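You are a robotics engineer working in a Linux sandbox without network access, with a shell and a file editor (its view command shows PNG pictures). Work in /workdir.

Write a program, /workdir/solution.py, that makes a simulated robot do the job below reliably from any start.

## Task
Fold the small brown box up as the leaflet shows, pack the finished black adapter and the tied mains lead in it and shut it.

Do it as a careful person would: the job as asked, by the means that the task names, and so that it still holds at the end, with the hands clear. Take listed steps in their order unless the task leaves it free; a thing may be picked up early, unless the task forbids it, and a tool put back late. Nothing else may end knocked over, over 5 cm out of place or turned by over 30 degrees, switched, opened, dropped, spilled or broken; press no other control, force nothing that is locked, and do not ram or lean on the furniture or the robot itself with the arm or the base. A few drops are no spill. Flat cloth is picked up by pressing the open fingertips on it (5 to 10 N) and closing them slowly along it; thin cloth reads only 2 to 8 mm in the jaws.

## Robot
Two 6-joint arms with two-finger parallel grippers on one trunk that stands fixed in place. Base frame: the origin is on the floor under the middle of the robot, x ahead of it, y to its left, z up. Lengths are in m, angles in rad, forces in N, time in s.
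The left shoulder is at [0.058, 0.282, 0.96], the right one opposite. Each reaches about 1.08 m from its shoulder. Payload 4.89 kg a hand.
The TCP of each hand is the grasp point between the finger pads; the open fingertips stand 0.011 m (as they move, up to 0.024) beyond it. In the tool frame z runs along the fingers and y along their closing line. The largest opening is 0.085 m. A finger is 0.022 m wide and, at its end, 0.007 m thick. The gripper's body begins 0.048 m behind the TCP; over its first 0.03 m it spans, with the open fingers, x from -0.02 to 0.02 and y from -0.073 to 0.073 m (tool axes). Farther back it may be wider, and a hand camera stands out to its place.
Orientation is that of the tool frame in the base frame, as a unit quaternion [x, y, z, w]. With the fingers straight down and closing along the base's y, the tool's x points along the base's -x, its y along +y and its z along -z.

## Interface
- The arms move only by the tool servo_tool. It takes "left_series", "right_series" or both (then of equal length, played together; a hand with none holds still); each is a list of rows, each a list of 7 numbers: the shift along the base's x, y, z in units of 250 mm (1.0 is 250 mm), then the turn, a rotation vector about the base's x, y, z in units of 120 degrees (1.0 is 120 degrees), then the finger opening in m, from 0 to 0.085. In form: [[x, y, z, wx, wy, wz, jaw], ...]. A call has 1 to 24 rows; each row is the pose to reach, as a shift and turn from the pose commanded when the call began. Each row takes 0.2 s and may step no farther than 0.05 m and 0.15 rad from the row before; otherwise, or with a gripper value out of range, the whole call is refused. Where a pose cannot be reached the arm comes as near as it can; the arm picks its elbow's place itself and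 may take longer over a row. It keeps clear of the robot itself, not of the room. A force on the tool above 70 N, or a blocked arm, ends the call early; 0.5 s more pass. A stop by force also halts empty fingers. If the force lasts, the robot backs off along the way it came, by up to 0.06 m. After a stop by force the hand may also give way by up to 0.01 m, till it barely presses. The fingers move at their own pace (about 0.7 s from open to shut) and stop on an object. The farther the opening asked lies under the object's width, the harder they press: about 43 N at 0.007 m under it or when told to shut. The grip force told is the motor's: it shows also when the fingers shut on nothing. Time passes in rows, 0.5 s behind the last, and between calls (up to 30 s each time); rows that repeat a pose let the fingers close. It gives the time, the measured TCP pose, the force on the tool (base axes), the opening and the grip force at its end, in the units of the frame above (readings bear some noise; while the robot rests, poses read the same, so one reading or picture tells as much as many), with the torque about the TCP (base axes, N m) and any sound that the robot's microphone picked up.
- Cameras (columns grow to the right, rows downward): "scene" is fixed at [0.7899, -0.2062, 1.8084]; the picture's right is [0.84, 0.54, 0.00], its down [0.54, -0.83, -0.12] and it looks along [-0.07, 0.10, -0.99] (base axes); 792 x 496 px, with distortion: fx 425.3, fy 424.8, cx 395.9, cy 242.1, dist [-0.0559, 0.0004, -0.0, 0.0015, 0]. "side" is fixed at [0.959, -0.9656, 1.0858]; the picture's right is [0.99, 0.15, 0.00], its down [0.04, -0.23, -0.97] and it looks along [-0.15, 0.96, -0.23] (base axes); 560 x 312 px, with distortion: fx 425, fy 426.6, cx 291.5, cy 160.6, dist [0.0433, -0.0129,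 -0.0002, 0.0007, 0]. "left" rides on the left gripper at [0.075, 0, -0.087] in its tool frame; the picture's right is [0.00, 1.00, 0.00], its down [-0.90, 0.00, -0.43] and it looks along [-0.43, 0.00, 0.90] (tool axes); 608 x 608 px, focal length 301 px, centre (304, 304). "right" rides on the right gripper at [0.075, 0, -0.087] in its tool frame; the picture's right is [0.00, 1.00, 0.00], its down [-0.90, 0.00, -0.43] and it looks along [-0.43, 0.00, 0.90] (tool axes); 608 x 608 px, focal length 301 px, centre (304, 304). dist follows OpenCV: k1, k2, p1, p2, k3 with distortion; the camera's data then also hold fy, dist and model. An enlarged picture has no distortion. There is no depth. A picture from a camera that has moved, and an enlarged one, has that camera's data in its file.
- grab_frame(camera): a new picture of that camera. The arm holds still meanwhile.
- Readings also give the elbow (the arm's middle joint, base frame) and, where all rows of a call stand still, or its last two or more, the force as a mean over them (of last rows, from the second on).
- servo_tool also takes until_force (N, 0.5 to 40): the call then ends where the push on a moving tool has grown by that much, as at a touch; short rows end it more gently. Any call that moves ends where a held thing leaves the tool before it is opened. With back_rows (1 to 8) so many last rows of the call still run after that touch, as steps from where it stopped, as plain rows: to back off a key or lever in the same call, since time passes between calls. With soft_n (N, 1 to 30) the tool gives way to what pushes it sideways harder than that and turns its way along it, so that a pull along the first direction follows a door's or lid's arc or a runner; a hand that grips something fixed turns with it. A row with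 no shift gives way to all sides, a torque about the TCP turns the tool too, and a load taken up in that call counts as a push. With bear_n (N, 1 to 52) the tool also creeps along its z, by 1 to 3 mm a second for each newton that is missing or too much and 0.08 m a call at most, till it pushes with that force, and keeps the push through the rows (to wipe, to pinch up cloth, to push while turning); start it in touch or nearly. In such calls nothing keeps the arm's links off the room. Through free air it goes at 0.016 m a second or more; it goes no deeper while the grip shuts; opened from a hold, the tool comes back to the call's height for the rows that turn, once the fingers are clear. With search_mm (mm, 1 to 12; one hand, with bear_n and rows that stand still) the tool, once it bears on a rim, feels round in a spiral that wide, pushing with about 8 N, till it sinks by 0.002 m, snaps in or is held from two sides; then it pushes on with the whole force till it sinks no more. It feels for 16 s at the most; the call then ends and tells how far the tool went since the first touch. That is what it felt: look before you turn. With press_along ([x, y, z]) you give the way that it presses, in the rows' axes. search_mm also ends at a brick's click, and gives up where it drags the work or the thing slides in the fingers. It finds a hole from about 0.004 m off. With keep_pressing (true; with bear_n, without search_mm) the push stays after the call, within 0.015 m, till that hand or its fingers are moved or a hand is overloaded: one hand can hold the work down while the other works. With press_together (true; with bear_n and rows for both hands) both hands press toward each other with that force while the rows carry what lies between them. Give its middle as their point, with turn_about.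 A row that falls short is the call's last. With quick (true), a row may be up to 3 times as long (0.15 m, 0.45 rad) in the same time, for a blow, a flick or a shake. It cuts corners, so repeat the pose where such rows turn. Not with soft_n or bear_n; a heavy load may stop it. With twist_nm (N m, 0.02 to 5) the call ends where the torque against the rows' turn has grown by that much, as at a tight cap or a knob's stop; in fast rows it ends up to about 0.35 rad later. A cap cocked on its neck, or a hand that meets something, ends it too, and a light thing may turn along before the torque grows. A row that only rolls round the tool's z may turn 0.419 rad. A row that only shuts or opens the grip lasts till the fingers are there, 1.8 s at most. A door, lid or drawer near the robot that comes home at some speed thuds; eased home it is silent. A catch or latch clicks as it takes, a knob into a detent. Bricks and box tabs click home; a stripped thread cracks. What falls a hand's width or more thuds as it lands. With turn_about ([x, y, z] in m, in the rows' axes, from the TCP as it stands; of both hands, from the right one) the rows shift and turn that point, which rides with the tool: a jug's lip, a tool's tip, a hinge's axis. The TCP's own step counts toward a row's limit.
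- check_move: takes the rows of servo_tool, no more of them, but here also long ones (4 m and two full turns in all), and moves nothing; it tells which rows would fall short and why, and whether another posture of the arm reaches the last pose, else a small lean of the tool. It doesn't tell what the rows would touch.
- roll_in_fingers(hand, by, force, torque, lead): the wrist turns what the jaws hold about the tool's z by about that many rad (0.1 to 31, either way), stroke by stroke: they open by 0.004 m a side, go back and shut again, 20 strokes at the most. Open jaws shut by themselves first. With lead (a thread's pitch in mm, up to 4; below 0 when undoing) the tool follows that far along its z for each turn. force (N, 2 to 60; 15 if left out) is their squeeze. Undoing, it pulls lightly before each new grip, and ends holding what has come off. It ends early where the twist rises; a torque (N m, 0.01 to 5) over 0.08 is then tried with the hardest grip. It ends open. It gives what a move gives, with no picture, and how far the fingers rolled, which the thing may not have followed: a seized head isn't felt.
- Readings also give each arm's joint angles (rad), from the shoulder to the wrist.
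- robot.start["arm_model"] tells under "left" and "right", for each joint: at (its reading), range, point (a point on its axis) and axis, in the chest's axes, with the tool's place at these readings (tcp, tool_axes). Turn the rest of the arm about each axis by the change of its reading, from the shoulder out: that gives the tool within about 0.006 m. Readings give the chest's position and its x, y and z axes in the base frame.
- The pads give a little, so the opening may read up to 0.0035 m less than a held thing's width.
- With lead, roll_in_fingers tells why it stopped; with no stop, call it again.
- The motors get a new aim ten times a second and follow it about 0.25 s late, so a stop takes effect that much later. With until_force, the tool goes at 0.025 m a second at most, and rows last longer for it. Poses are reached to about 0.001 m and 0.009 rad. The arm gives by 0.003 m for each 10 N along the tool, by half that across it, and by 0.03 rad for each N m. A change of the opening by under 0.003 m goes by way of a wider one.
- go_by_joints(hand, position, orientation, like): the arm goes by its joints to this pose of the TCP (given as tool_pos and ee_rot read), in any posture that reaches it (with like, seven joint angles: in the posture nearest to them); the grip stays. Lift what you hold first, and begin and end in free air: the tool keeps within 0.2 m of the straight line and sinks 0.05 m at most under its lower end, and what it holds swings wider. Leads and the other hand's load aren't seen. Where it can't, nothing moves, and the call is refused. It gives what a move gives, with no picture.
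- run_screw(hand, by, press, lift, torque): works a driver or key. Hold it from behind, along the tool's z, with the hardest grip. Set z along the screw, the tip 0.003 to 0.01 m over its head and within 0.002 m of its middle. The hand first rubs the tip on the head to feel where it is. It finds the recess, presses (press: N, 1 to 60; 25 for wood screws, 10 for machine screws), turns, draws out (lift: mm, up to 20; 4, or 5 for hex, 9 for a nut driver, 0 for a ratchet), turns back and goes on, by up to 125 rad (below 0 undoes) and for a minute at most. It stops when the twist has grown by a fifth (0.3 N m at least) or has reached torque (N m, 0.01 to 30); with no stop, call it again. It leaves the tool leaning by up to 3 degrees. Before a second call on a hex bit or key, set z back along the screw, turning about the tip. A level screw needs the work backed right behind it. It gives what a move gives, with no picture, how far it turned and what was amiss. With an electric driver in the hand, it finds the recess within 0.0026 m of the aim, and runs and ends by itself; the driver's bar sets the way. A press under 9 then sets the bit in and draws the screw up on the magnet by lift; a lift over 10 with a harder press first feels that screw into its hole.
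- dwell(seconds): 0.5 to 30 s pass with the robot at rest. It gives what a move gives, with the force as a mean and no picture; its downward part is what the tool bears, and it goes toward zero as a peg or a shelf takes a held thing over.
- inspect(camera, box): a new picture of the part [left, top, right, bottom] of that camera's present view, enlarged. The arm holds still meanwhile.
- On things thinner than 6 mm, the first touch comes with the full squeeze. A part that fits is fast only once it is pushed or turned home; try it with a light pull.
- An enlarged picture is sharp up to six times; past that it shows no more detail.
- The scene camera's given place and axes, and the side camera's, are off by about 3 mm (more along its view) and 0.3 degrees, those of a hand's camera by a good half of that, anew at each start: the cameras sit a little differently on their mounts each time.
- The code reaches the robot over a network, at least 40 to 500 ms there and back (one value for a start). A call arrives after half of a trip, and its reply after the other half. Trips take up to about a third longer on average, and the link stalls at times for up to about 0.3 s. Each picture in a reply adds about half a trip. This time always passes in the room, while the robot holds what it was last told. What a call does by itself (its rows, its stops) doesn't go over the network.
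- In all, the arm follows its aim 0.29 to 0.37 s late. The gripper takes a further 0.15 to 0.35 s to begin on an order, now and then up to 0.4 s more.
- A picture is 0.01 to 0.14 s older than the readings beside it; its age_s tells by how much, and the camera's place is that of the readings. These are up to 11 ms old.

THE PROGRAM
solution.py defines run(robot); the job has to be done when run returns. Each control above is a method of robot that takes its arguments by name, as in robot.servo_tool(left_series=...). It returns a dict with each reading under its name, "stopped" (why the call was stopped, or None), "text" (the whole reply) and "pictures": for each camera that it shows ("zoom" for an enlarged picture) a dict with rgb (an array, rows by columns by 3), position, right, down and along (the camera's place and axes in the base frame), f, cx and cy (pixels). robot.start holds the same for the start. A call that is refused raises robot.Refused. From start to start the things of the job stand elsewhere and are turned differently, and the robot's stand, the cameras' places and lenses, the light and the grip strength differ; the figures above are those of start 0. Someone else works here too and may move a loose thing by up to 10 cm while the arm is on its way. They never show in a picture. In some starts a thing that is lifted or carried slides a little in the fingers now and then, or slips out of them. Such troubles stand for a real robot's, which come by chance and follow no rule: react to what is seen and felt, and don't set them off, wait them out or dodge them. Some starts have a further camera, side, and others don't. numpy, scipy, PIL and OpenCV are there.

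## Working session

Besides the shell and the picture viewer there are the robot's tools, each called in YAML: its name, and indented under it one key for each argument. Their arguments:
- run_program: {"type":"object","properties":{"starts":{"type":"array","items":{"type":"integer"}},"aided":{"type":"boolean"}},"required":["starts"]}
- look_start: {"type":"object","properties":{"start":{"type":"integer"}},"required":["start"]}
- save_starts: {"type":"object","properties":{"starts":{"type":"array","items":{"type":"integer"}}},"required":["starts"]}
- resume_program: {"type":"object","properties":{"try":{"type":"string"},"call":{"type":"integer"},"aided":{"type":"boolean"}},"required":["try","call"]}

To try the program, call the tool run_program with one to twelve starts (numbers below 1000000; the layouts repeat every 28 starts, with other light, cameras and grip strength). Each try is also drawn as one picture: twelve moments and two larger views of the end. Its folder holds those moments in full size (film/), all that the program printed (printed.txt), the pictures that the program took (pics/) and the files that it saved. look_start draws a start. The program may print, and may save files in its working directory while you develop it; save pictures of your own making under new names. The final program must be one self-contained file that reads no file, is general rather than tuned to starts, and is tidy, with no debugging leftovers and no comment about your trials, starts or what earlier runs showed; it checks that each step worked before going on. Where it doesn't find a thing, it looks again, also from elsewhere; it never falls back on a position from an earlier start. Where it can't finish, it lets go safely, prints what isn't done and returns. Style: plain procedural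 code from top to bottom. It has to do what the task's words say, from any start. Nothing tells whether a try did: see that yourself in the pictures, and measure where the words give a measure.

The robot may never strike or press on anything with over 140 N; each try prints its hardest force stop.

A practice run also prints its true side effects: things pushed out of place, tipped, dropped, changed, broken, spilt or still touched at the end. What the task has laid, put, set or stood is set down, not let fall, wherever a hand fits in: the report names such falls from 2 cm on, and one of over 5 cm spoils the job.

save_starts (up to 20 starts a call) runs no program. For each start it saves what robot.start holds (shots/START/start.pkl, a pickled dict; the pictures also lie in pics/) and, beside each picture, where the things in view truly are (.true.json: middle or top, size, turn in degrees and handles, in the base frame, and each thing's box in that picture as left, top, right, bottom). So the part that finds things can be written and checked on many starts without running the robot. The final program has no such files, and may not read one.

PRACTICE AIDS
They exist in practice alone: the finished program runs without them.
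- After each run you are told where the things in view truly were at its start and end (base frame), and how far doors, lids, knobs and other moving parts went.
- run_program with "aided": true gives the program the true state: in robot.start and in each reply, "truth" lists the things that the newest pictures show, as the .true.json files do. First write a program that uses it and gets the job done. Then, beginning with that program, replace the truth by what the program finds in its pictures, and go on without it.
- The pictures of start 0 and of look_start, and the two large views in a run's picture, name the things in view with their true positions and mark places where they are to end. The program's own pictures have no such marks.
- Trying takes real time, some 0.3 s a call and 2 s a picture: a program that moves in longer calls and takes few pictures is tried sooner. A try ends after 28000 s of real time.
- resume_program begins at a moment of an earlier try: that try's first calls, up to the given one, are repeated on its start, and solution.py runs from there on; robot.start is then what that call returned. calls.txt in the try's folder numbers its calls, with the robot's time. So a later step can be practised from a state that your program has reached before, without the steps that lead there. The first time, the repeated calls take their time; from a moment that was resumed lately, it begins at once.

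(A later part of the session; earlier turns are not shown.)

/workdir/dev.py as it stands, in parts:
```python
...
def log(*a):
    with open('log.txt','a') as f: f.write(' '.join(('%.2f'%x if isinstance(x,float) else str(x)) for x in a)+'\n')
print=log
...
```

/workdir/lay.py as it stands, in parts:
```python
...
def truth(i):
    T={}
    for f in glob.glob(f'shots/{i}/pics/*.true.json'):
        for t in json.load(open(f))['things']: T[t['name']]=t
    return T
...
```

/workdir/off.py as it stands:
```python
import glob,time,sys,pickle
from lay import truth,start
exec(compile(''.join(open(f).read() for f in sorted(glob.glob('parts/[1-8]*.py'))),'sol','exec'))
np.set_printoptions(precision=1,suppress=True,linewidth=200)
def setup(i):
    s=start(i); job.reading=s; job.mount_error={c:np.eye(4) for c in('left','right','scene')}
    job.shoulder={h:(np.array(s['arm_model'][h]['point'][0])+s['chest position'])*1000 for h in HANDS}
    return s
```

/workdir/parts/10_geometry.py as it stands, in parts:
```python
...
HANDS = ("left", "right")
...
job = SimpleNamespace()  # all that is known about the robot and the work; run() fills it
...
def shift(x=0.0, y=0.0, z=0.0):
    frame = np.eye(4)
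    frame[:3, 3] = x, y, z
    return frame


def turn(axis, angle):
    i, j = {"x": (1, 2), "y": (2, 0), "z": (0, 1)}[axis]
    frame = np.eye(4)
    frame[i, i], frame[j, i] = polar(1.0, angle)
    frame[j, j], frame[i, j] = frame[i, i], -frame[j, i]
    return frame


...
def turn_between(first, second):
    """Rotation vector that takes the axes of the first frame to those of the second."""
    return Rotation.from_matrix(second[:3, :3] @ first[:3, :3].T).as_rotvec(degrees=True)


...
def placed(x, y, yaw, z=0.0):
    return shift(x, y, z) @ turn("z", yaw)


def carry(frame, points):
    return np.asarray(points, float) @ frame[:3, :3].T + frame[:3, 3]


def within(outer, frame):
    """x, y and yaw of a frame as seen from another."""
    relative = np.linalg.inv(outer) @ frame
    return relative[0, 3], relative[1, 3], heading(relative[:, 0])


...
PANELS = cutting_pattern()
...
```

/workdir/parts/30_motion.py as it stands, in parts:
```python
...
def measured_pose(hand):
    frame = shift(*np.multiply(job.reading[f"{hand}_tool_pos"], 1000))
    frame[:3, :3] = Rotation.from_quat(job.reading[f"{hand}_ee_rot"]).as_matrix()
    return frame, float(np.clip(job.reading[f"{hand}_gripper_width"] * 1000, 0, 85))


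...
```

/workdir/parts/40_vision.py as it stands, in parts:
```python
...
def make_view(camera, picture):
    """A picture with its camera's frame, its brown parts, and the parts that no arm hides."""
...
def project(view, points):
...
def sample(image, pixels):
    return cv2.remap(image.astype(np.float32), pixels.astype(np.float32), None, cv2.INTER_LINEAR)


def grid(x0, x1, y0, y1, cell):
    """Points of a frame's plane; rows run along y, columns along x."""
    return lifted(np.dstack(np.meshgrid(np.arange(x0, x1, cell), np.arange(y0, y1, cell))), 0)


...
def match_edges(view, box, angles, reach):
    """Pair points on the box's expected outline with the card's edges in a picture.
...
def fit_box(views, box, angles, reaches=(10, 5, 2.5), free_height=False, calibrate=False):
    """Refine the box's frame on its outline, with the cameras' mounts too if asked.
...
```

View /workdir/v/leaf2.png

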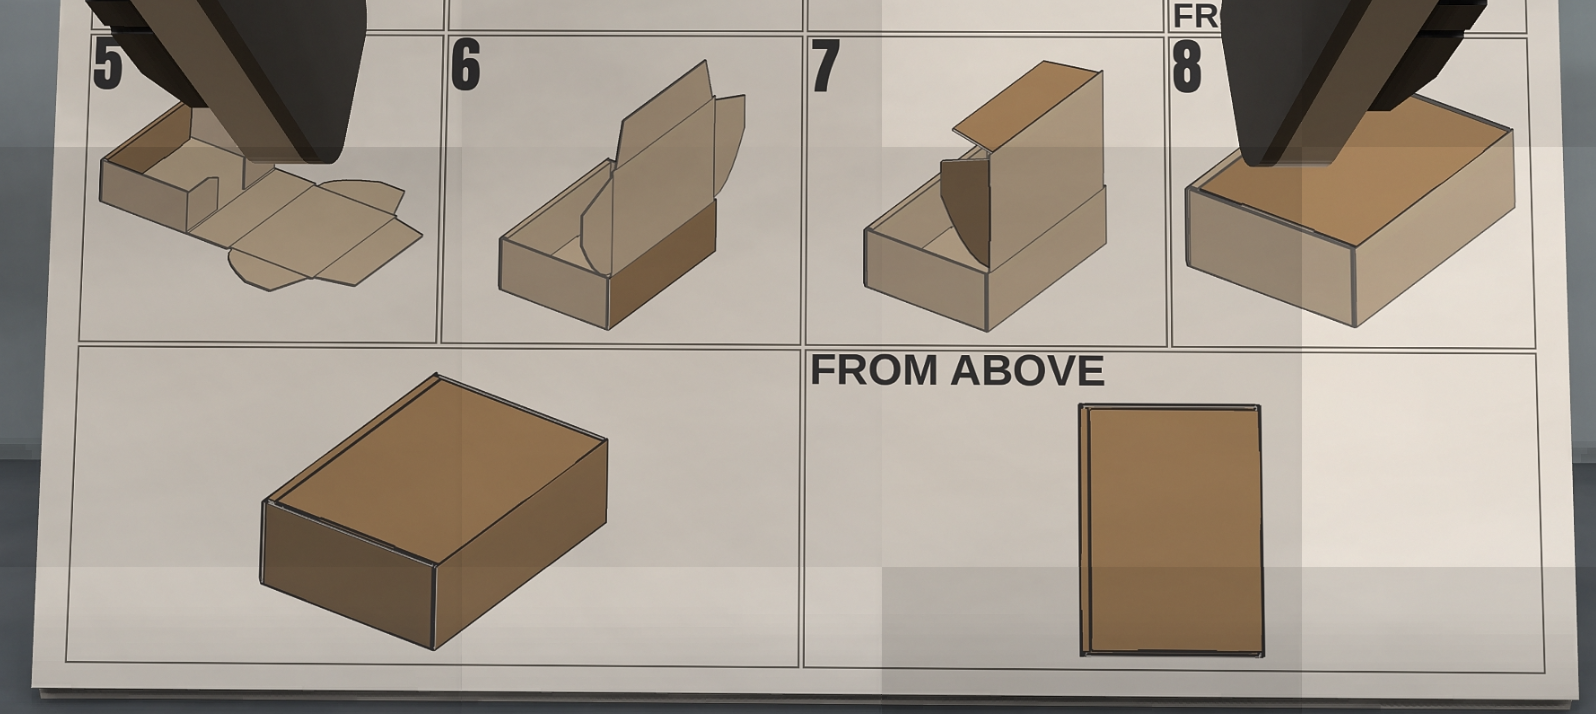

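View /workdir/v/lay.png

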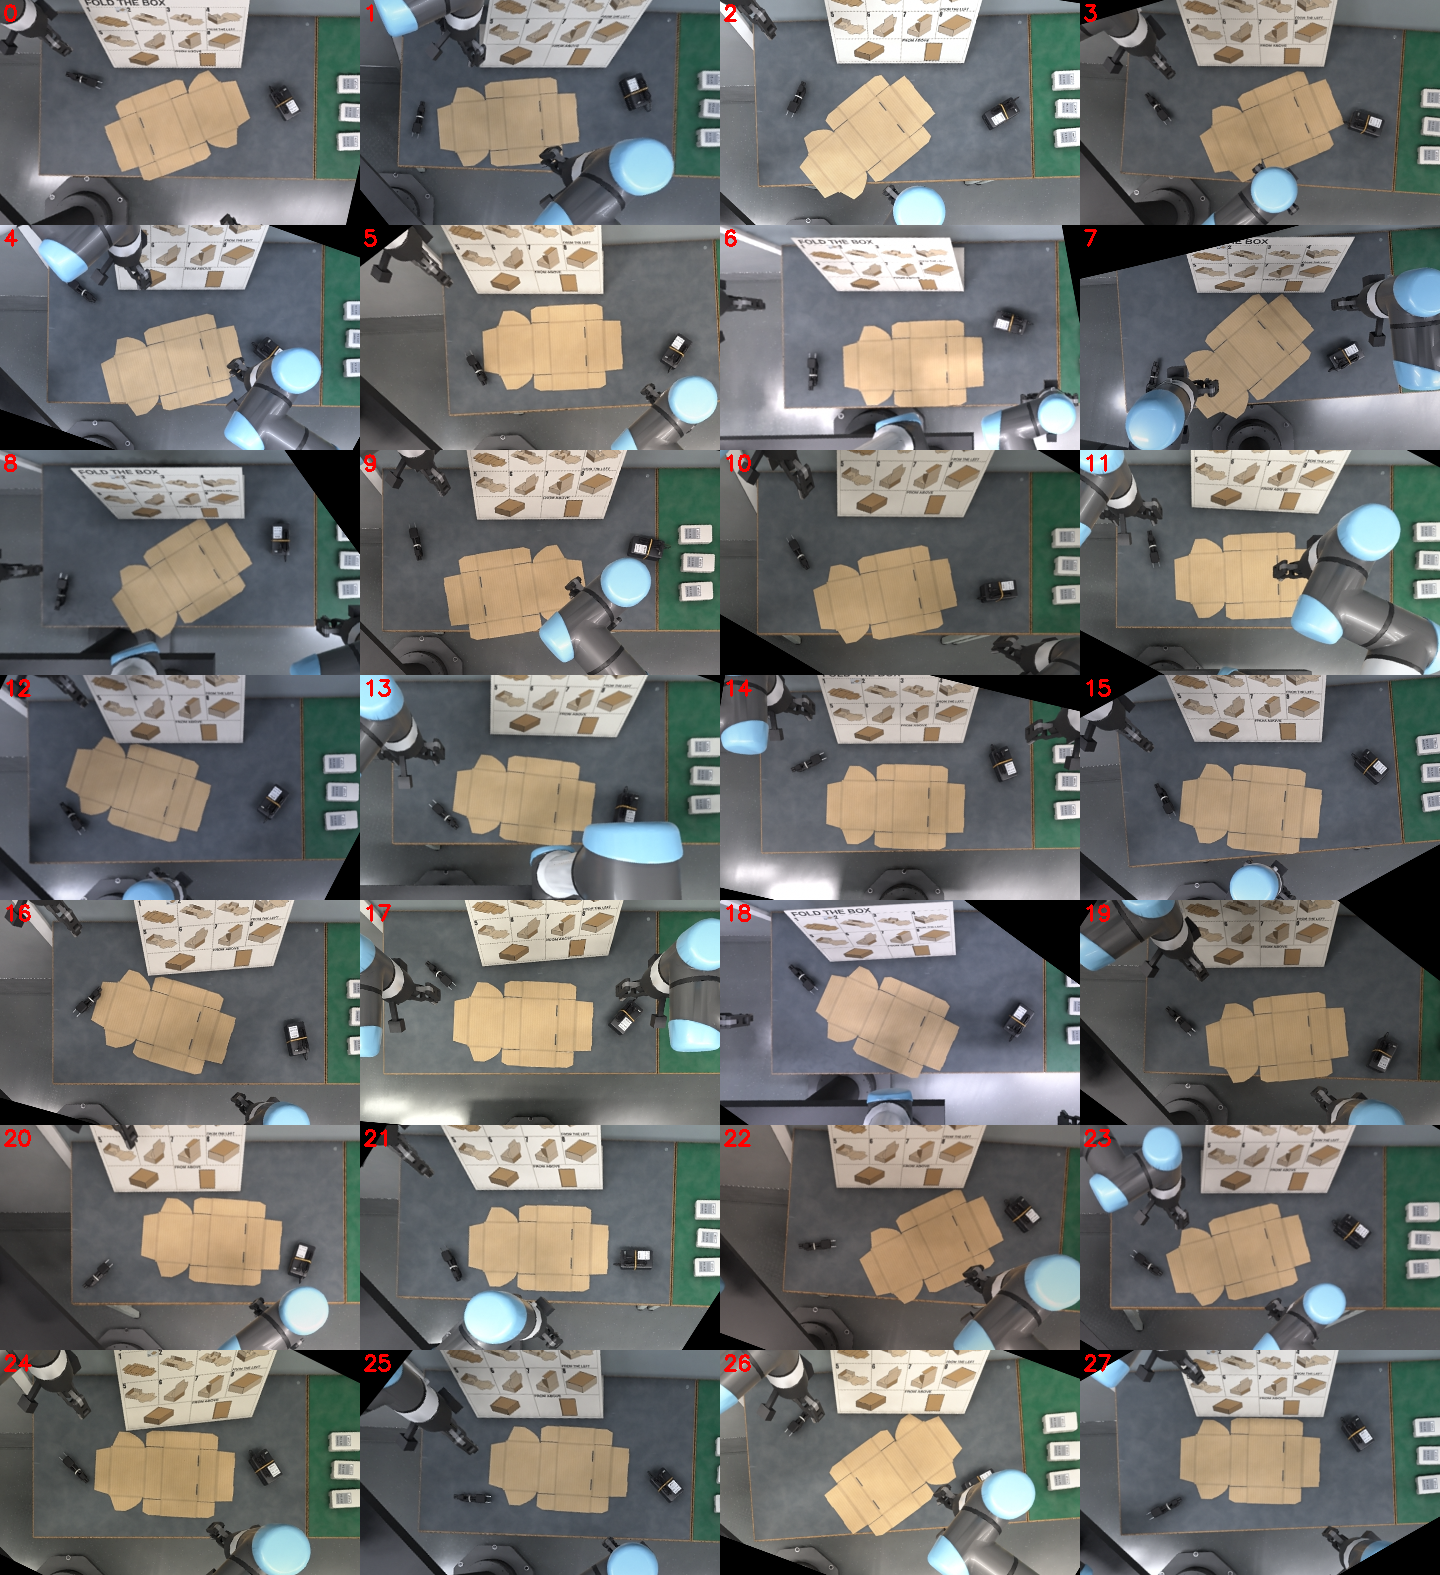

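```bash
cd /workdir && ls runs/026_start8 runs/026_start8/pics; grep -v chk runs/026_start8/log.txt | cut -c1-150 | head -40; python3 - <<'E'
import pickle,glob,cv2,numpy as np
ims=[]
for s in(8,2,9,16):
    fs=sorted(glob.glob(f'runs/026_start{s}/p*.pkl'))
    r=[]
    for f in fs[7:9]:
        d=pickle.load(open(f,'rb')); p=list(d['pic'].values())[0]
        r.append(cv2.resize((255*(p['rgb'][150:340,209:399,::-1]/255)**0.6).astype('u1'),None,fx=2,fy=2,interpolation=cv2.INTER_CUBIC))
    ims.append(np.vstack(r))
cv2.imwrite('v/m.png',np.hstack(ims))
print(d['truth']['finished black adapter'],d['truth']['tied mains lead'])
E
```

```text
runs/026_start8:
calls.txt
film
film.png
log.txt
p003.pkl
p004.pkl
p005.pkl
p048.pkl
p049.pkl
p052.pkl
p053.pkl
p055.pkl
p058.pkl
p059.pkl
p063.pkl
pics
printed.txt
solution.py

runs/026_start8/pics:
000_left.json
000_left.png
000_right.json
000_right.png
000_scene.json
000_scene.png
000_side.json
000_side.png
004_left.json
004_left.png
005_right.json
005_right.png
006_scene.json
006_scene.png
050_left.json
050_left.png
051_right.json
051_right.png
055_left.json
055_left.png
056_right.json
056_right.png
059_left.json
059_left.png
063_right.json
063_right.png
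064_scene.json
064_scene.png
069_right.json
069_right.png
   . 1 4 run>travel  l [173.2 219.1 349.8] F[ 0.8 0.4 -0.2] j85.0  
   . 2 6 run>travel  r [ -62.9 -154.6 348.5] F[ 0.3 -0.1 -0.1] j85.0  
   . 3 run>run pic left 
   . 4 run>run pic right 
   . 5 run>run pic scene 
   . 46 12 run>travel  l [108.8 135.5 241.6] F[ 0. -0.7 0.8] j0.2  
   . 47 14 run>travel  r [-26.6 -83.3 239. ] F[-0.5 0.1 -1.2] j0.1  
   . 48 run>run pic left 
   . 49 run>run pic right 
   . 50 18 run>travel  l [ 68.7 162.7 240.2] F[ 0.2 -0.6 -0.5] j0.2  
   . 51 22 run>travel  r [-67.5 -58.1 240.9] F[ 0.4 -0.1 0.3] j0.1  
   . 52 run>run pic left 
   . 53 run>run pic right 
   . 54 26 run>travel  l [194.7 384.8 127.9] F[-0.4 -0.6 0.5] j85.0  
   . 55 run>run pic left 
   . 56 31 run>travel  r [ -87.1 -202.3 167.5] F[-0.1 0.6 0.4] j85.0  
   . 57 35 run>travel  r [ -96.6 -277.9 131.4] F[ 0.6 -0. -0.3] j85.0  
   . 58 run>run pic right 
   . 59 run>run pic scene 
before ([0.439, -0.484, 0.741], 32.0)
   . 60 37 run>travel  l [212.2 283.4 248.9] F[ 0.7 -0.6 -0.3] j85.0  
   . 61 43 run>travel  r [ -5.9 17.2 101.7] F[1.1 0. 0.7] j80.3  
   . 62 45 run>travel  r [-0.7 29.3 12.1] F[-0.7 0.4 0.1] j80.3  
   . 63 run>run pic right 
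   ! 64 46 run>run  r [ 0.3 29. 1.4] F[ 0.4 -0.8 0.4] j80.3  stopped in row 1 (right hand): the force on the tool changed by as much as was asked; the
   . 65 48 run>run  r [ 0.4 28.9 0.9] F[0.2 0.9 7. ] j81.3  
([0.439, -0.484, 0.741], 32.0)
   . 66 49 run>run  r [-15.8 40.9 1.2] F[ 2.7 -1.7 5.5] j81.1  
shifted ([0.439, -0.484, 0.741], 32.0)
   . 67 51 run>run  r [-16.7 40.1 1.2] F[-0. -1.5 7.4] j82.0  
turned ([0.439, -0.484, 0.741], 32.0) [0.01, 0.03, 0.21]
   ! 68 52 run>run  r [-17.9 42.1 13.2] F[-0.1 -0.1 0.8] j80.5  stopped in row 2 (right hand): the held thing left the tool; the commanded pose is now
   . 69 53 run>run  r [-16.7 40.6 48.5] F[-0.1 -0.1 1. ] j80.5  
{'name': 'finished black adapter', 'centre': [0.97, -0.352, 0.764], 'size': [0.058, 0.127, 0.047], 'yaw': -34.0, 'tilt': 0, 'foot_top_z': [0.74, 0.787]} {'name': 'tied mains lead', 'centre': [0.578, 0.23, 0.755], 'size': [0.122, 0.028, 0.028], 'yaw': 1.0, 'tilt': 3, 'foot_top_z': [0.739, 0.771]}
```

View /workdir/v/m.png

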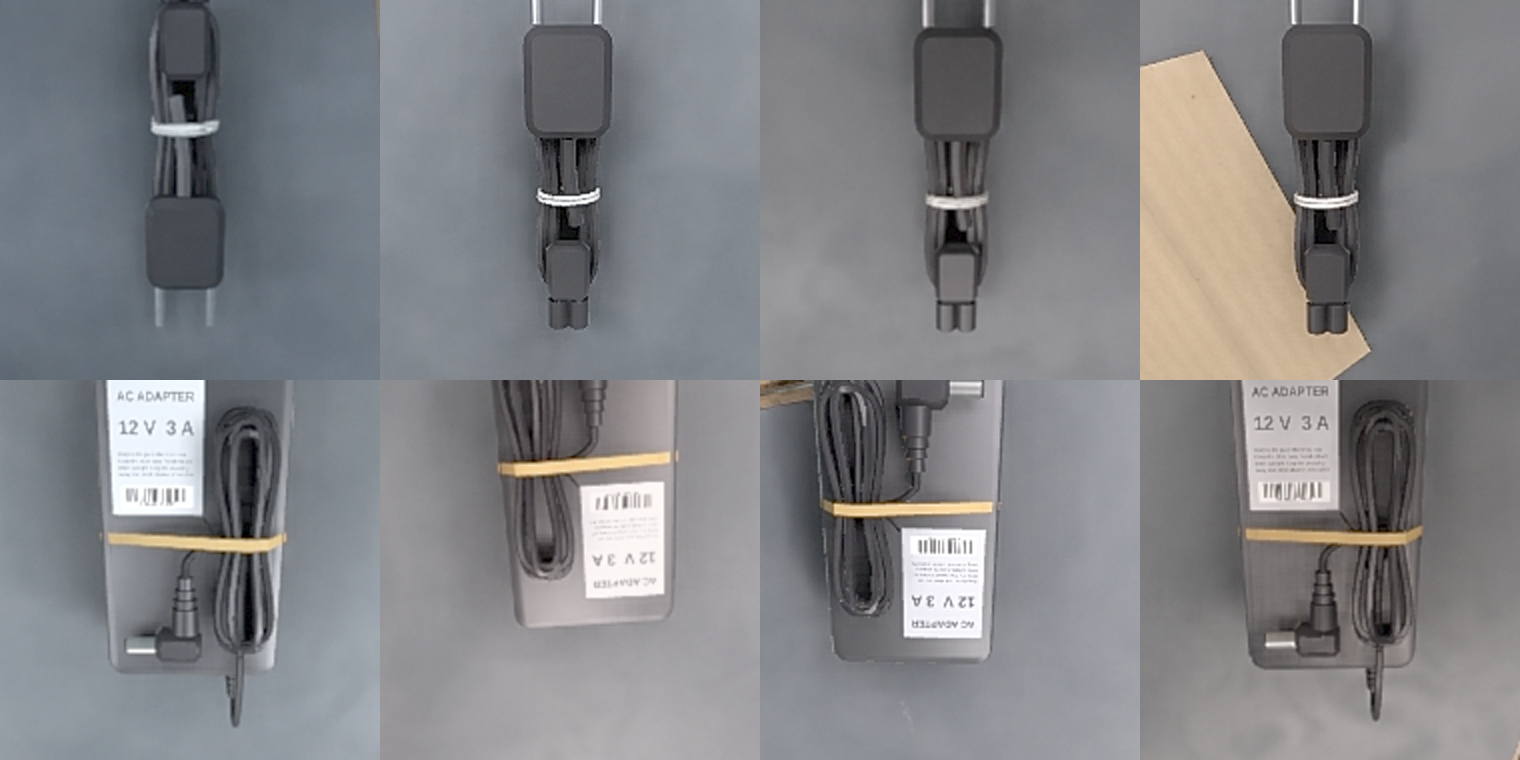

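View /workdir/v/things.png

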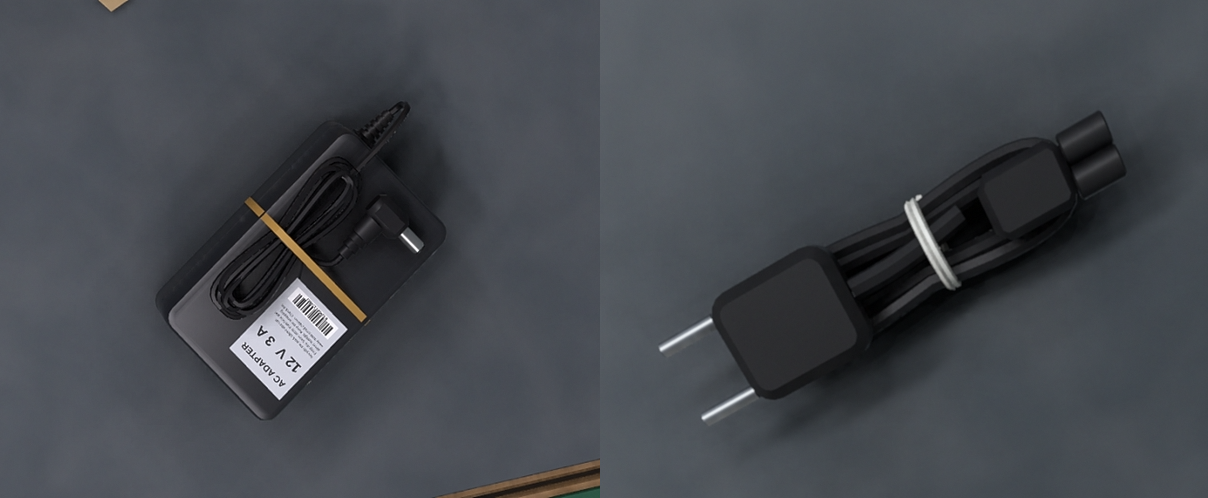

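```bash
cd /workdir && cat >> off.py <<'E'
def load(f):
    d=pickle.load(open(f,'rb')); job.__dict__.update(d['job']); c,p=list(d['pic'].items())[0]
    v=make_view(d.get('camera',c),p); v.truth=d['truth']; v.where=d['where']; return v
def true_thing(T,n):
    t=T['finished black adapter' if n=='adapter' else 'tied mains lead']
    return placed(t['centre'][0]*1000,t['centre'][1]*1000,t['yaw']+90*(n=='adapter'),740)
E
python3 - <<'E'
from off import *
rows=[]
for n,k,z in(('adapter',8,33),('lead',7,22)):
    r=[]
    for s in(8,2,9):
        fs=sorted(glob.glob(f'runs/026_start{s}/p*.pkl')); v=load(fs[k]); F=true_thing(v.truth,n); print(n,carry(np.linalg.inv(F),v.frame[:3,3]))
        im=sample(v.rgb,project(v,carry(F@shift(z=z),grid(-80,80,-45,45,1/3))))
        im=(255*(im[...,::-1]/255)**.6).astype('u1').copy()
        for x in range(-80,80,10):
            for y in range(-40,45,10): cv2.circle(im,((x+80)*3,(y+45)*3),2 if x==0 or y==0 else 1,(0,0,255),-1)
        r.append(im)
    rows.append(np.hstack(r))
cv2.imwrite('v/m.png',np.vstack(rows))
E
```

```text
adapter [ 46.9   1.  230.6]
adapter [ -6.3  -4.9 242.3]
adapter [-23.   16.  237.4]
lead [ 44.8  -0.8 226.2]
lead [-45.4   1.  226.6]
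lead [-45.9  -1.8 226.9]
```

View /workdir/v/m.png

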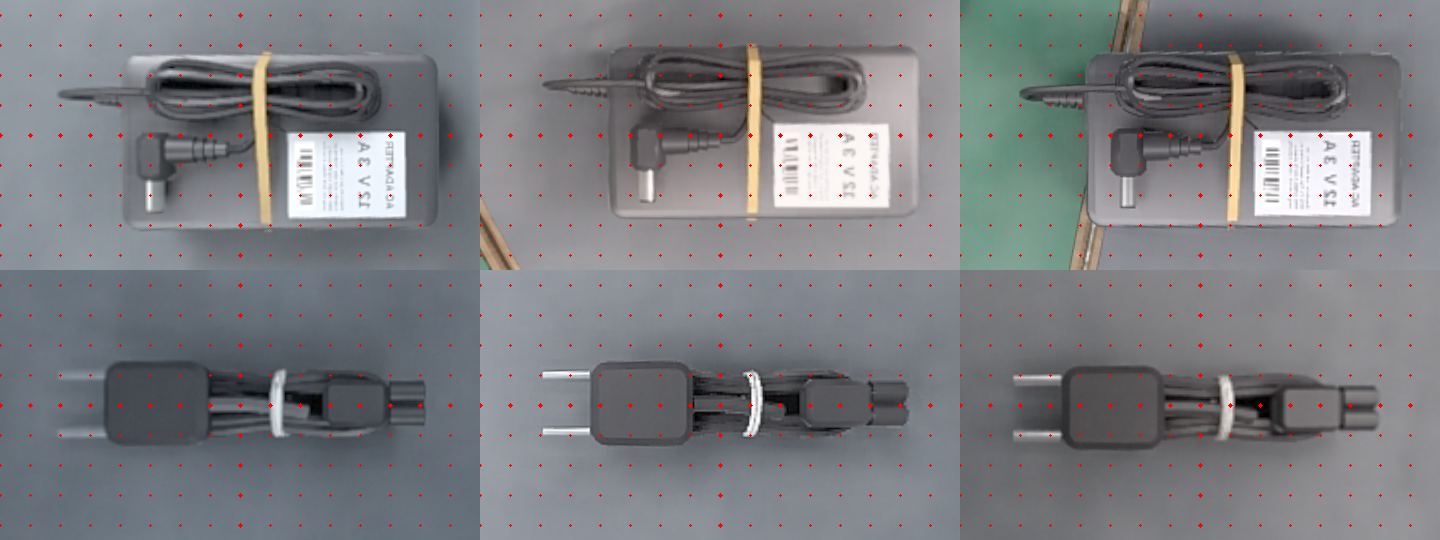

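```bash
cd /workdir && f=$(ls runs/02*/pics/*zoom*.json | tail -1); cat $f; echo; cat $(dirname $f)/000_side.json; echo; python3 -c "
import cv2;print(cv2.imread('${f%.json}.png').shape)"
cat >> off.py <<'E'
def true_box(T):
    M={'lid':(0,176.7),'lid flap':(0,259.2),'inner wall':(0,-150.2),'front wall':(0,-90),'back wall':(0,90.3)}
    A=[(0,0)];B=[T['small brown box']['centre'][:2]]
    for n,p in {'left side':(-86,0),'right side':(86,0),'back wall':(0,62.2),'front wall':(0,-62.2)}.items():
        if n in T: A.append(p);B.append(T[n]['pivot'][:2])
    for n,p in M.items():
        if n in T and T[n]['centre'][2]<0.743 and abs(T[n]['now'])<2: A.append(p);B.append(T[n]['centre'][:2])
    za=np.array(A)@[1,1j];zb=np.array(B)@[1000,1000j]
    a=np.angle(((zb-zb.mean())*np.conj(za-za.mean())).sum()); o=zb.mean()-za.mean()*np.exp(1j*a)
    return placed(o.real,o.imag,np.degrees(a),740)
E
python3 - <<'E'
from off import *
np.set_printoptions(precision=2)
for s in(8,2,9,16,3,26):
    fs=sorted(glob.glob(f'runs/026_start{s}/p*.pkl')); vs=[load(f) for f in fs]; TB=true_box(vs[3].truth); b0=job.box
    for sel in([0,1,2],[0,1,2,3,4],[2,3,4,5,6],[0,1,2,3,4,5,6]):
        t=time.time(); b,q=fit_box([vs[i] for i in sel],b0,{},free_height=True,calibrate=True)
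        o=[np.array(within(TB,fit_box([vs[i]],b,{})[0])) for i in(3,4,5,6,10)]
        print(s,len(sel),np.array(within(TB,b)),'z%.2f q%.2f'%(b[2,3],q),'|',np.abs(o).max(0),'%.1fs'%(time.time()-t))
E
```

```text
{"position": [0.244, -0.808, 1.2705], "right": [0.9273, -0.3742, 0.0], "down": [-0.1635, -0.4051, -0.8995], "along": [0.3366, 0.8342, -0.4369], "f": 931.6, "cx": 333.5, "cy": 95.1, "age_s": 0.035}

(312, 560, 3)
8 3 [-0.34  0.16 -0.1 ] z741.47 q0.99 | [1.71 0.68 0.16] 0.5s
8 5 [ 0.13  0.4  -0.08] z741.03 q1.00 | [1.27 0.48 0.13] 0.7s
8 5 [ 0.63  0.37 -0.03] z741.37 q1.00 | [0.78 0.72 0.05] 0.7s
8 7 [ 0.7   0.37 -0.02] z741.32 q0.99 | [0.89 0.54 0.06] 0.9s
2 3 [ 0.62 -2.2  -0.09] z739.19 q0.98 | [2.7  2.21 0.17] 0.6s
2 5 [ 0.01 -1.26 -0.15] z739.02 q0.98 | [ 2.13 30.92  0.24] 0.7s
2 5 [-0.06  0.19 -0.28] z739.10 q0.96 | [ 0.21 20.88  0.57] 0.8s
2 7 [ 0.04  0.11 -0.25] z739.17 q0.97 | [0.3  9.02 0.29] 0.9s
9 3 [ 0.3  -3.12  0.02] z740.34 q0.99 | [2.24 3.62 0.09] 0.6s
9 5 [-0.62 -3.17  0.04] z740.35 q0.98 | [2.3  3.27 0.11] 0.7s
9 5 [-0.3  -2.   -0.02] z740.48 q0.95 | [0.52 2.35 0.06] 0.8s
9 7 [-0.58 -2.12 -0.05] z740.51 q0.95 | [0.83 2.29 0.06] 1.0s
16 3 [ 0.44 -1.45  0.05] z738.88 q0.98 | [1.09 9.03 0.12] 0.5s
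16 5 [ 1.35 -1.41 -0.01] z738.79 q0.97 | [1.37 4.99 0.04] 0.7s
16 5 [ 0.45 -0.69 -0.06] z738.81 q0.95 | [ 0.5  11.05  0.25] 0.7s
16 7 [ 0.5  -0.73 -0.05] z738.79 q0.96 | [0.55 3.29 0.07] 0.8s
3 3 [-0.1  -1.23  0.04] z740.62 q0.97 | [ 1.15 29.62  0.11] 0.5s
3 5 [-0.39 -0.44  0.02] z740.30 q0.98 | [ 1.7  25.22  0.04] 0.6s
3 5 [-0.76 -0.52 -0.17] z740.11 q0.98 | [ 0.99 23.13  0.2 ] 0.7s
3 7 [-0.76 -0.59 -0.15] z740.12 q0.98 | [1.04 2.78 0.16] 0.8s
26 3 [ 0.54  0.51 -0.08] z740.34 q0.98 | [ 1.66 23.44  0.27] 0.6s
26 5 [ 1.16  0.38 -0.1 ] z740.03 q0.96 | [ 1.79 24.02  0.12] 0.7s
26 5 [ 0.64  0.94 -0.18] z740.17 q0.94 | [0.81 5.46 1.04] 0.7s
26 7 [ 0.68  0.9  -0.18] z740.00 q0.96 | [ 0.96 39.8   0.19] 0.9scat: runs/025_start14/pics/000_side.json: No such file or directory
```

```bash
cd /workdir && python3 - <<'E'
from off import *
np.set_printoptions(precision=2)
for s in(8,2,9,16,3,26):
    fs=sorted(glob.glob(f'runs/026_start{s}/p*.pkl')); vs=[load(f) for f in fs]; TB=true_box(vs[3].truth); b0=job.box
    L=[l for l in open(f'runs/026_start{s}/log.txt')]; i=[k for k,l in enumerate(L) if 'as much as' in l][0]; print(s,'boxz %.2f'%b0[2,3],L[i][:60],L[i+1][:60].strip())
    for sel in([0,3,5],[1,4,6,10]):
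        b,q=fit_box([vs[i] for i in sel],b0,{},free_height=True,calibrate=True); E=job.mount_error[vs[sel[0]].camera]
        rm=[]
        for i in sel:
            p,n,px,c=match_edges(vs[i],b,{},2.5); m=((project(vs[i],carry(b,p))-px)*n).sum(1); rm.append('%.2f/%.2f'%(np.median(m),1.48*np.median(abs(m-np.median(m)))))
        print('  ',np.array(within(TB,b)),'z%.2f q%.2f'%(b[2,3],q),E[:3,3],turn_between(np.eye(4),E),*rm)
E
```

```text
8 boxz 740.62    ! 64 46 run>run  r [ 0.3 29. 1.4] F[ 0.4 -0.8 0.4] j80.3  . 65 48 run>run  r [ 0.4 28.9 0.9] F[0.2 0.9 7. ] j81.3
   [0.72 0.03 0.05] z739.05 q1.00 [0.52 0.66 0.29] [-0.02  0.12 -0.04] 0.00/0.37 0.00/0.37 0.00/0.00
   [ 0.97  0.73 -0.13] z744.01 q0.98 [0.33 0.42 0.18] [ 0.11 -0.29 -0.15] 0.00/0.37 0.00/0.37 0.00/0.37 0.75/1.11
2 boxz 739.30    ! 62 38 run>run  r [ 0. 28.6 2.6] F[0.6 0.2 1.2] j80.1  s . 63 39 run>run  r [-0.1 28.5 2.4] F[-1.5 0.6 4. ] j80.4
   [ 0.88 -0.83  0.1 ] z738.41 q0.99 [ 1.08 -0.7  -0.38] [ 0.04  0.   -0.06] 0.00/0.37 0.00/0.37 0.00/0.00
   [-0.1   1.03 -0.15] z739.14 q0.96 [ 1.36 -1.17 -0.54] [ 0.21 -0.02 -0.09] 0.00/0.00 0.00/0.37 0.00/0.37 0.25/0.37
9 boxz 741.45    ! 63 67 run>run  r [-0.4 31.3 0.5] F[0.3 0.6 1.3] j80.5   . 64 69 run>run  r [-0.5 31. -0. ] F[3.4 0. 8.4] j81.0
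   [-0.09 -0.73  0.11] z738.90 q0.98 [-1.08 -0.8  -0.34] [ 0.13  0.06 -0.08] 0.00/0.37 0.00/0.37 0.00/0.37
   [-0.18 -2.49  0.03] z741.89 q0.99 [-1.94  0.8   0.25] [-0.06 -0.02  0.07] 0.00/0.37 0.00/0.37 0.00/0.00 0.75/0.74
16 boxz 738.23    ! 64 54 run>run  r [-1.4 29.8 3.5] F[ 0.4 -0.3 1.1] j80.2 . 65 55 run>run  r [-1.1 29.8 3.5] F[-0.2 -0.8 4.8] j80.8
   [ 1.16 -0.48  0.13] z739.76 q0.95 [1.11 0.22 0.12] [ 0.02 -0.15 -0.08] 0.00/0.37 0.00/0.37 0.00/0.18
   [ 0.82 -1.21 -0.05] z739.52 q0.98 [0.77 1.38 0.73] [0.12 0.06 0.12] 0.00/0.37 0.00/0.37 0.00/0.37 0.25/0.74
3 boxz 740.54    ! 62 60 run>run  r [ 0.2 30.1 1.2] F[-0.4 -0.3 2.5] j80.4 . 63 62 run>run  r [ 0.2 30.1 0.9] F[-1.5 0.9 6. ] j80.9
   [ 0.02 -0.64  0.04] z740.55 q1.00 [-0.3   0.94  0.44] [0.03 0.04 0.11] 0.00/0.37 0.00/0.37 0.00/0.37
   [-1.04 -1.02 -0.14] z741.48 q0.98 [-0.67 -0.88 -0.63] [0.15 0.11 0.05] 0.00/0.37 0.00/0.37 0.00/0.37 0.25/0.37
26 boxz 738.50    ! 62 51 run>run  r [-0.2 30. 3.4] F[0.2 0. 1.8] j80.7  st . 63 52 run>run  r [-0.2 29.9 3.2] F[ 1.7 -1.1 5.7] j80.9
   [-0.15  0.17 -0.13] z741.57 q0.93 [0.12 0.48 0.19] [ 0.05 -0.01  0.1 ] 0.00/0.37 0.00/0.37 0.00/0.37
   [ 0.79  1.26 -0.18] z738.89 q0.99 [-0.24  0.85  0.48] [0.06 0.02 0.1 ] 0.00/0.00 0.00/0.37 0.00/0.37 1.00/0.00
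```

```bash
cd /workdir && python3 - <<'E'
from off import *
np.set_printoptions(precision=2)
acc=0;wt=0;G=grid(-155,155,-190,295,0.5); R={}
for s in(8,2,9,16,3,26):
    fs=sorted(glob.glob(f'runs/026_start{s}/p*.pkl')); vs=[load(f) for f in fs]; TB=true_box(vs[3].truth)
    sel=[0,3,5,1,4,6,10]
    b,q=fit_box([vs[i] for i in sel],TB,{},calibrate=True); print(s,np.array(within(TB,b)),[np.r_[E[:3,3],turn_between(np.eye(4),E)] for E in(job.mount_error[h] for h in HANDS)])
    for i in sel:
        v=vs[i];p,n,px,c=match_edges(v,b,{},2.5); m=((project(v,carry(b,p))-px)*n).sum(1)*-carry(np.linalg.inv(v.frame)@b,p)[:,2]/301
        for name,(_,_,o) in PANELS.items():
            for k,(a,e) in enumerate(zip(o,np.roll(o,-1,0))):
                on=abs(np.linalg.norm(p[:,:2]-a,axis=1)+np.linalg.norm(p[:,:2]-e,axis=1)-np.linalg.norm(a-e))<1e-6
                if on.sum()>2: R.setdefault((name,tuple(a),tuple(e)),[]).append(np.mean(m[on]))
for k,v in R.items():
    if len(v)>3: print(k[0],np.array(k[1]),np.array(k[2]),len(v),'%.2f +-%.2f'%(np.median(v),np.std(v)))
E
```

```text
8 [ 0.7   0.41 -0.02] [array([ 0.5 ,  0.51, -0.93, -0.1 ,  0.13,  0.04]), array([ 0.43, -2.06,  3.65,  0.02, -0.3 , -0.24])]
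2 [ 0.03  0.16 -0.26] [array([ 1.37, -0.43, -2.  ,  0.02, -0.13,  0.28]), array([ 1.44, -0.77, -1.  ,  0.21, -0.1 ,  0.02])]
9 [-0.6  -2.28 -0.08] [array([-0.07, -0.5 , -1.25,  0.03,  0.02,  0.11]), array([-1.94,  0.23,  1.86, -0.03, -0.08,  0.15])]
16 [ 0.48 -0.7  -0.05] [array([ 1.23,  0.54, -0.07,  0.06, -0.23,  0.09]), array([1.29, 1.41, 0.18, 0.12, 0.05, 0.11])]
3 [-0.76 -0.59 -0.14] [array([-0.29,  0.59,  0.87,  0.  , -0.05,  0.26]), array([-0.62, -0.47,  0.79,  0.25,  0.13,  0.05])]
26 [ 0.64  0.97 -0.17] [array([-0.5 ,  0.  ,  1.81,  0.1 , -0.07,  0.11]), array([-0.35,  1.51, -0.38,  0.07,  0.06,  0.1 ])]
inner wall [ -81. -179.] [  81. -179.] 25 -0.42 +-0.54
inner wall [  81. -179.] [  84.  -122.8] 22 0.00 +-0.20
flap [ 78.5 235.4] [ 66.5 284.5] 21 0.00 +-0.13
flap [ 66.5 284.5] [-66.5 284.5] 23 -0.07 +-0.20
flap [-66.5 284.5] [-78.5 235.4] 18 0.08 +-0.16
left side [-142.  -60.] [-142.   60.] 31 0.18 +-0.18
left wing [-102.   131.5] [-112.  144.] 27 0.27 +-0.28
left wing [-112.  144.] [-131.5  177. ] 24 0.90 +-0.30
left back ear [-141   60] [-141  100] 30 -0.28 +-0.22
left back ear [-141  100] [-131  120] 24 -0.32 +-0.28
left back ear [-131  120] [-88 120] 25 0.00 +-0.20
right side [142. -60.] [142.  60.] 33 0.15 +-0.17
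right wing [102.  131.5] [112. 144.] 29 0.35 +-0.22
right wing [112. 144.] [131.5 177. ] 29 0.97 +-0.28
right wing [131.5 177. ] [131.5 212. ] 23 0.00 +-0.12
right wing [131.5 212. ] [ 83.  230.5] 23 0.21 +-0.22
right front ear [141 -60] [ 141 -100] 18 -0.05 +-0.21
right front ear [ 141 -100] [ 131 -120] 18 -0.29 +-0.40
right front ear [ 131 -120] [  88 -120] 21 -0.12 +-0.68
right back ear [141  60] [141 100] 30 -0.31 +-0.16
right back ear [141 100] [131 120] 30 -0.32 +-0.25
right back ear [131 120] [ 88 120] 30 0.00 +-0.23
inner wall [ -84.  -122.8] [ -81. -179.] 24 0.00 +-0.13
left wing [-131.5  177. ] [-131.5  212. ] 16 0.02 +-0.22
left wing [-131.5  212. ] [-83.  230.5] 17 0.23 +-0.21
left front ear [-141  -60] [-141 -100] 23 -0.22 +-0.15
left front ear [-141 -100] [-131 -120] 22 -0.31 +-0.31
left front ear [-131 -120] [ -88 -120] 24 -0.16 +-0.62
back wall [-86.  118.2] [-86.   62.2] 4 -0.20 +-0.23
left back ear [-88 120] [-88  60] 4 -0.33 +-0.27
```

```bash
cd /workdir && python3 - <<'E'
from off import *
np.set_printoptions(precision=2)
s=9
fs=sorted(glob.glob(f'runs/026_start{s}/p*.pkl')); vs=[load(f) for f in fs]; TB=true_box(vs[3].truth)
for n,t in vs[3].truth.items():
    if 'pivot' in t and 'ear' not in n: print(n,carry(np.linalg.inv(TB),np.array(t['centre'])*1000),t['size'])
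sel=[0,3,5,1,4,6,10]
b,q=fit_box([vs[i] for i in sel],TB,{},calibrate=True)
ims=[]
for i in sel[:6]:
    v=vs[i];p,n,px,c=match_edges(v,b,{},2.5); m=((project(v,carry(b,p))-px)*n).sum(1)
    im=v.rgb[:340,:,::-1].astype('u1').copy()
    for a,nn,mm in zip(px,n,m): cv2.line(im,tuple(a.round().astype(int)),tuple((a-nn*mm*15).round().astype(int)),(0,0,255))
    ims.append(im)
cv2.imwrite('v/m.png',np.hstack([np.vstack(ims[:3]),np.vstack(ims[3:])]))
E
```

```text
Traceback (most recent call last):
  File "<stdin>", line 6, in <module>
KeyError: 'size'
```

View /workdir/v/m.png

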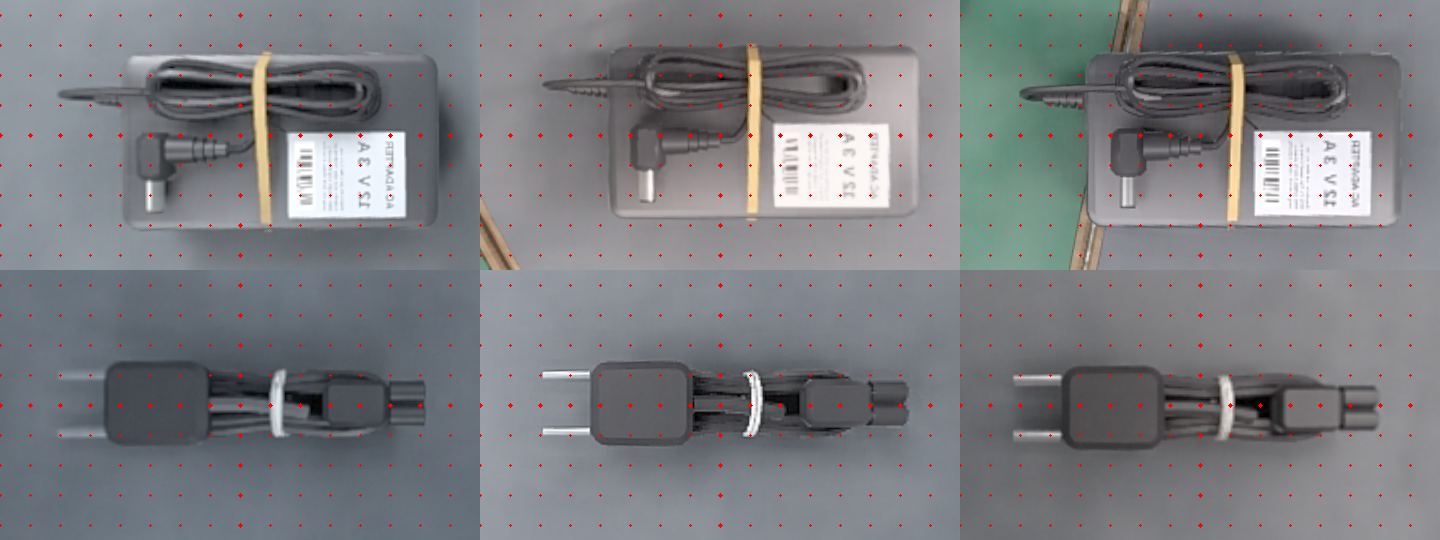

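```bash
cd /workdir && python3 - <<'E'
from off import *
np.set_printoptions(precision=2)
for s in(9,26,16):
  fs=sorted(glob.glob(f'runs/026_start{s}/p*.pkl')); vs=[load(f) for f in fs]; TB=true_box(vs[3].truth)
  print([carry(np.linalg.inv(TB),np.array(vs[3].truth[n]['centre'])*1000)[:2] for n in('inner wall','front wall','lid','lid flap')])
  sel=[0,3,5,1,4,6,10]
  b,q=fit_box([vs[i] for i in sel],TB,{},calibrate=True); ME=dict(job.mount_error)
  for i in sel:
    v=load(fs[i]); h=v.camera; job.mount_error={c:np.eye(4) for c in ME}; b0=fit_box([v],b,{},free_height=True)[0]
    job.mount_error=ME; b1=fit_box([v],b,{},free_height=True)[0]
    p=pickle.load(open(fs[i],'rb'))['pic'][h]; d=np.linalg.inv(job.aim[h][0])@measured_pose(h)[0]
    print(i,h,np.array(within(TB,b0)),'%.1f'%b0[2,3],np.array(within(TB,b1)),'%.1f'%b1[2,3],'cam',(np.linalg.inv(measured_pose(h)[0])@v.frame)[:3,3],d[:3,3],p['f'],p['cx'],p['cy'])
E
```

```text
[array([  -0.41, -150.69]), array([ -0.2 , -89.89]), array([ -0.09, 176.33]), array([  0.01, 259.34])]
0 left [-1.87 -0.92  0.02] 738.8 [-0.43 -1.75 -0.07] 739.5 cam [ 75.15  -0.01 -85.94] [-0.28 -0.04 -0.93] 301.4 304.0 304.0
3 left [-1.94 -1.48  0.02] 739.1 [-0.64 -2.06 -0.07] 739.9 cam [ 75.     0.43 -86.03] [ 0.77  0.13 -1.03] 301.4 304.0 304.0
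5 left [-0.51  0.96  0.03] 739.1 [-0.79 -0.15 -0.05] 740.0 cam [ 75.28  -0.1  -85.78] [-0.56  0.51  0.19] 301.4 304.0 304.0
1 right [ 1.32 -4.74  0.08] 741.6 [-0.44 -2.49 -0.09] 740.1 cam [ 75.18   1.7  -86.95] [ 0.4  -0.24 -0.19] 301.4 304.0 304.0
4 right [ 0.72 -4.44  0.06] 741.2 [-0.73 -2.17 -0.11] 739.7 cam [ 75.03   1.61 -87.25] [ 0.05 -1.2   0.97] 301.4 304.0 304.0
6 right [ 2.1  -1.62  0.06] 741.9 [-0.8  -2.41 -0.11] 740.4 cam [ 73.57  -0.   -87.48] [-0.58 -0.85 -0.53] 301.4 304.0 304.0
10 right [-2.23 -2.16  0.13] 761.8 [-2.93 -2.12 -0.02] 759.7 cam [ 75.09   1.16 -87.68] [-0.29 -0.48 -0.72] 301.4 304.0 304.0
[array([   0.18, -150.45]), array([  0.03, -90.04]), array([  0.04, 176.35]), array([ -0.03, 259.33])]
0 left [-0.22  0.64 -0.04] 741.9 [ 0.53  0.83 -0.17] 740.3 cam [ 75.13   0.12 -86.44] [ 0.27 -0.15  0.12] 301.4 304.0 304.0
3 left [ 0.13  0.45 -0.07] 741.6 [ 0.51  0.91 -0.19] 739.9 cam [ 74.96  -0.02 -86.15] [-0.45 -0.29  0.78] 301.4 304.0 304.0
5 left [-0.19 -0.04 -0.01] 741.7 [ 0.67 -0.38 -0.13] 739.8 cam [ 75.11   0.09 -86.06] [ 0.08  0.04 -0.2 ] 301.4 304.0 304.0
1 right [ 1.52  1.04 -0.07] 738.8 [ 0.58  1.1  -0.17] 740.1 cam [ 75.03  -1.25 -87.1 ] [-0.48  0.21 -0.04] 301.4 304.0 304.0
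4 right [ 1.85  0.92 -0.05] 739.0 [ 0.85  1.14 -0.14] 740.1 cam [ 75.35  -1.65 -87.74] [ 0.01 -0.01  0.52] 301.4 304.0 304.0
6 right [ 1.4   1.67 -0.05] 739.0 [ 0.96  1.05 -0.12] 739.8 cam [ 76.32  -0.07 -87.08] [ 0.09  0.01 -0.02] 301.4 304.0 304.0
10 right [-2.44  1.62 -0.06] 756.9 [-3.26  1.65 -0.08] 758.2 cam [ 75.09  -1.47 -87.34] [-0.02  0.03 -0.09] 301.4 304.0 304.0
[array([  -0.32, -150.3 ]), array([ -0.01, -90.36]), array([  0.2 , 177.17]), array([ -0.23, 259.05])]
0 left [ 0.97 -0.28  0.11] 739.3 [ 0.47 -0.82 -0.04] 739.9 cam [ 75.17  -0.28 -86.06] [-0.93 -0.2   0.96] 301.4 304.0 304.0
3 left [ 1.03 -0.43  0.09] 739.2 [ 0.56 -0.57 -0.06] 739.9 cam [ 75.37  -0.42 -85.94] [-0.17  0.55 -1.55] 301.4 304.0 304.0
5 left [ 1.04 -0.42  0.13] 740.3 [ 0.44 -0.59 -0.04] 740.4 cam [ 75.17  -0.05 -86.06] [-0.04  0.27  0.41] 301.4 304.0 304.0
1 right [ 0.1  -2.59 -0.01] 739.5 [ 0.51 -0.49 -0.07] 740.1 cam [ 75.17  -1.45 -87.69] [0. 0. 0.] 301.4 304.0 304.0
4 right [ 0.5  -3.07  0.03] 739.4 [ 0.52 -1.   -0.05] 740.1 cam [ 75.39  -1.98 -87.82] [0.68 0.7  0.78] 301.4 304.0 304.0
6 right [ 2.28 -1.68  0.  ] 739.5 [ 0.42 -1.53 -0.06] 739.8 cam [ 76.42  -0.04 -87.64] [-1.09 -0.43  0.53] 301.4 304.0 304.0
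10 right [ 2.64 -0.43  0.03] 759.0 [ 3.38 -0.43 -0.01] 759.5 cam [ 75.21  -1.34 -87.22] [0.95 0.22 1.07] 301.4 304.0 304.0
```

```bash
cd /workdir && python3 - <<'E'
from off import *
np.set_printoptions(precision=2)
M=[]
for i in range(40):
    s=setup(i)
    for h in HANDS:
        m=np.linalg.inv(measured_pose(h)[0])@make_view(h,s['pictures'][h]).frame; M.append(np.r_[m[:3,3],np.degrees(np.arctan2(-m[0,2],m[2,2])),s['pictures'][h]['f']])
print(np.mean(M,0),np.std(M,0))
MOUNT=shift(75,0,-87)@turn('y',-np.mean(M,0)[3])@turn('z',90); print(MOUNT)
for s in(8,2,9,16,3,26):
  fs=sorted(glob.glob(f'runs/026_start{s}/p*.pkl')); vs=[]
  for i in [0,3,5,1,4,6]:
    v=load(fs[i]); v.frame=measured_pose(v.camera)[0]@MOUNT; vs.append(v)
  TB=true_box(vs[1].truth); job.mount_error={c:np.eye(4) for c in HANDS}
  o=[]
  for v in vs:
    b0=fit_box([v],TB,{},free_height=True)[0]; o.append([*within(TB,b0),b0[2,3]])
  b,q=fit_box(vs,TB,{},calibrate=True)
  print(s,np.mean(o,0),np.std(o,0),'cal',np.array(within(TB,b)),*[np.r_[E[:3,3],turn_between(np.eye(4),E)] for E in(job.mount_error[h] for h in HANDS)])
E
```

```text
[ 75.03   0.07 -86.83  25.49 301.4 ] [0.64 0.65 0.66 0.06 0.  ]
[[  0.    -0.9   -0.43  75.  ]
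 [  1.     0.     0.     0.  ]
 [  0.    -0.43   0.9  -87.  ]
 [  0.     0.     0.     1.  ]]
8 [ -0.27   0.93  -0.08 742.09] [1.1  0.78 0.05 2.16] cal [ 0.08  0.19 -0.12] [ 0.88  0.74  0.14 -0.07 -0.01  0.08] [ 0.01 -1.21  3.47  0.07 -0.23 -0.11]
2 [  1.09  -1.37  -0.1  739.  ] [1.09 1.35 0.12 0.15] cal [ 0.07  0.07 -0.13] [ 0.19 -1.16 -1.98 -0.08  0.04  0.2 ] [ 0.77 -1.28 -1.82  0.09  0.06 -0.07]
9 [  0.33  -0.42   0.05 740.78] [1.57 1.56 0.08 0.42] cal [-0.05 -0.58 -0.01] [-0.03 -0.9   0.01  0.11 -0.    0.01] [-1.98  0.65  1.55 -0.    0.01  0.13]
16 [  0.17  -0.34   0.07 739.46] [0.68 0.66 0.02 0.9 ] cal [0.13 0.2  0.1 ] [ 1.27 -1.02  0.15 -0.09 -0.15 -0.11] [ 0.63 -0.34 -1.02 -0.19  0.06  0.05]
3 [  1.06  -0.25   0.04 741.29] [0.67 1.09 0.12 0.55] cal [ 0.16  0.13 -0.03] [-0.53  0.03  0.85  0.01  0.07  0.24] [-0.68 -1.96  0.34  0.06  0.15  0.02]
26 [  0.15   0.21   0.   740.57] [0.65 0.6  0.05 1.86] cal [-0.17  0.35 -0.07] [-0.31 -0.35  2.12  0.09  0.    0.14] [-0.97  0.29 -0.75 -0.15  0.06  0.11]
```

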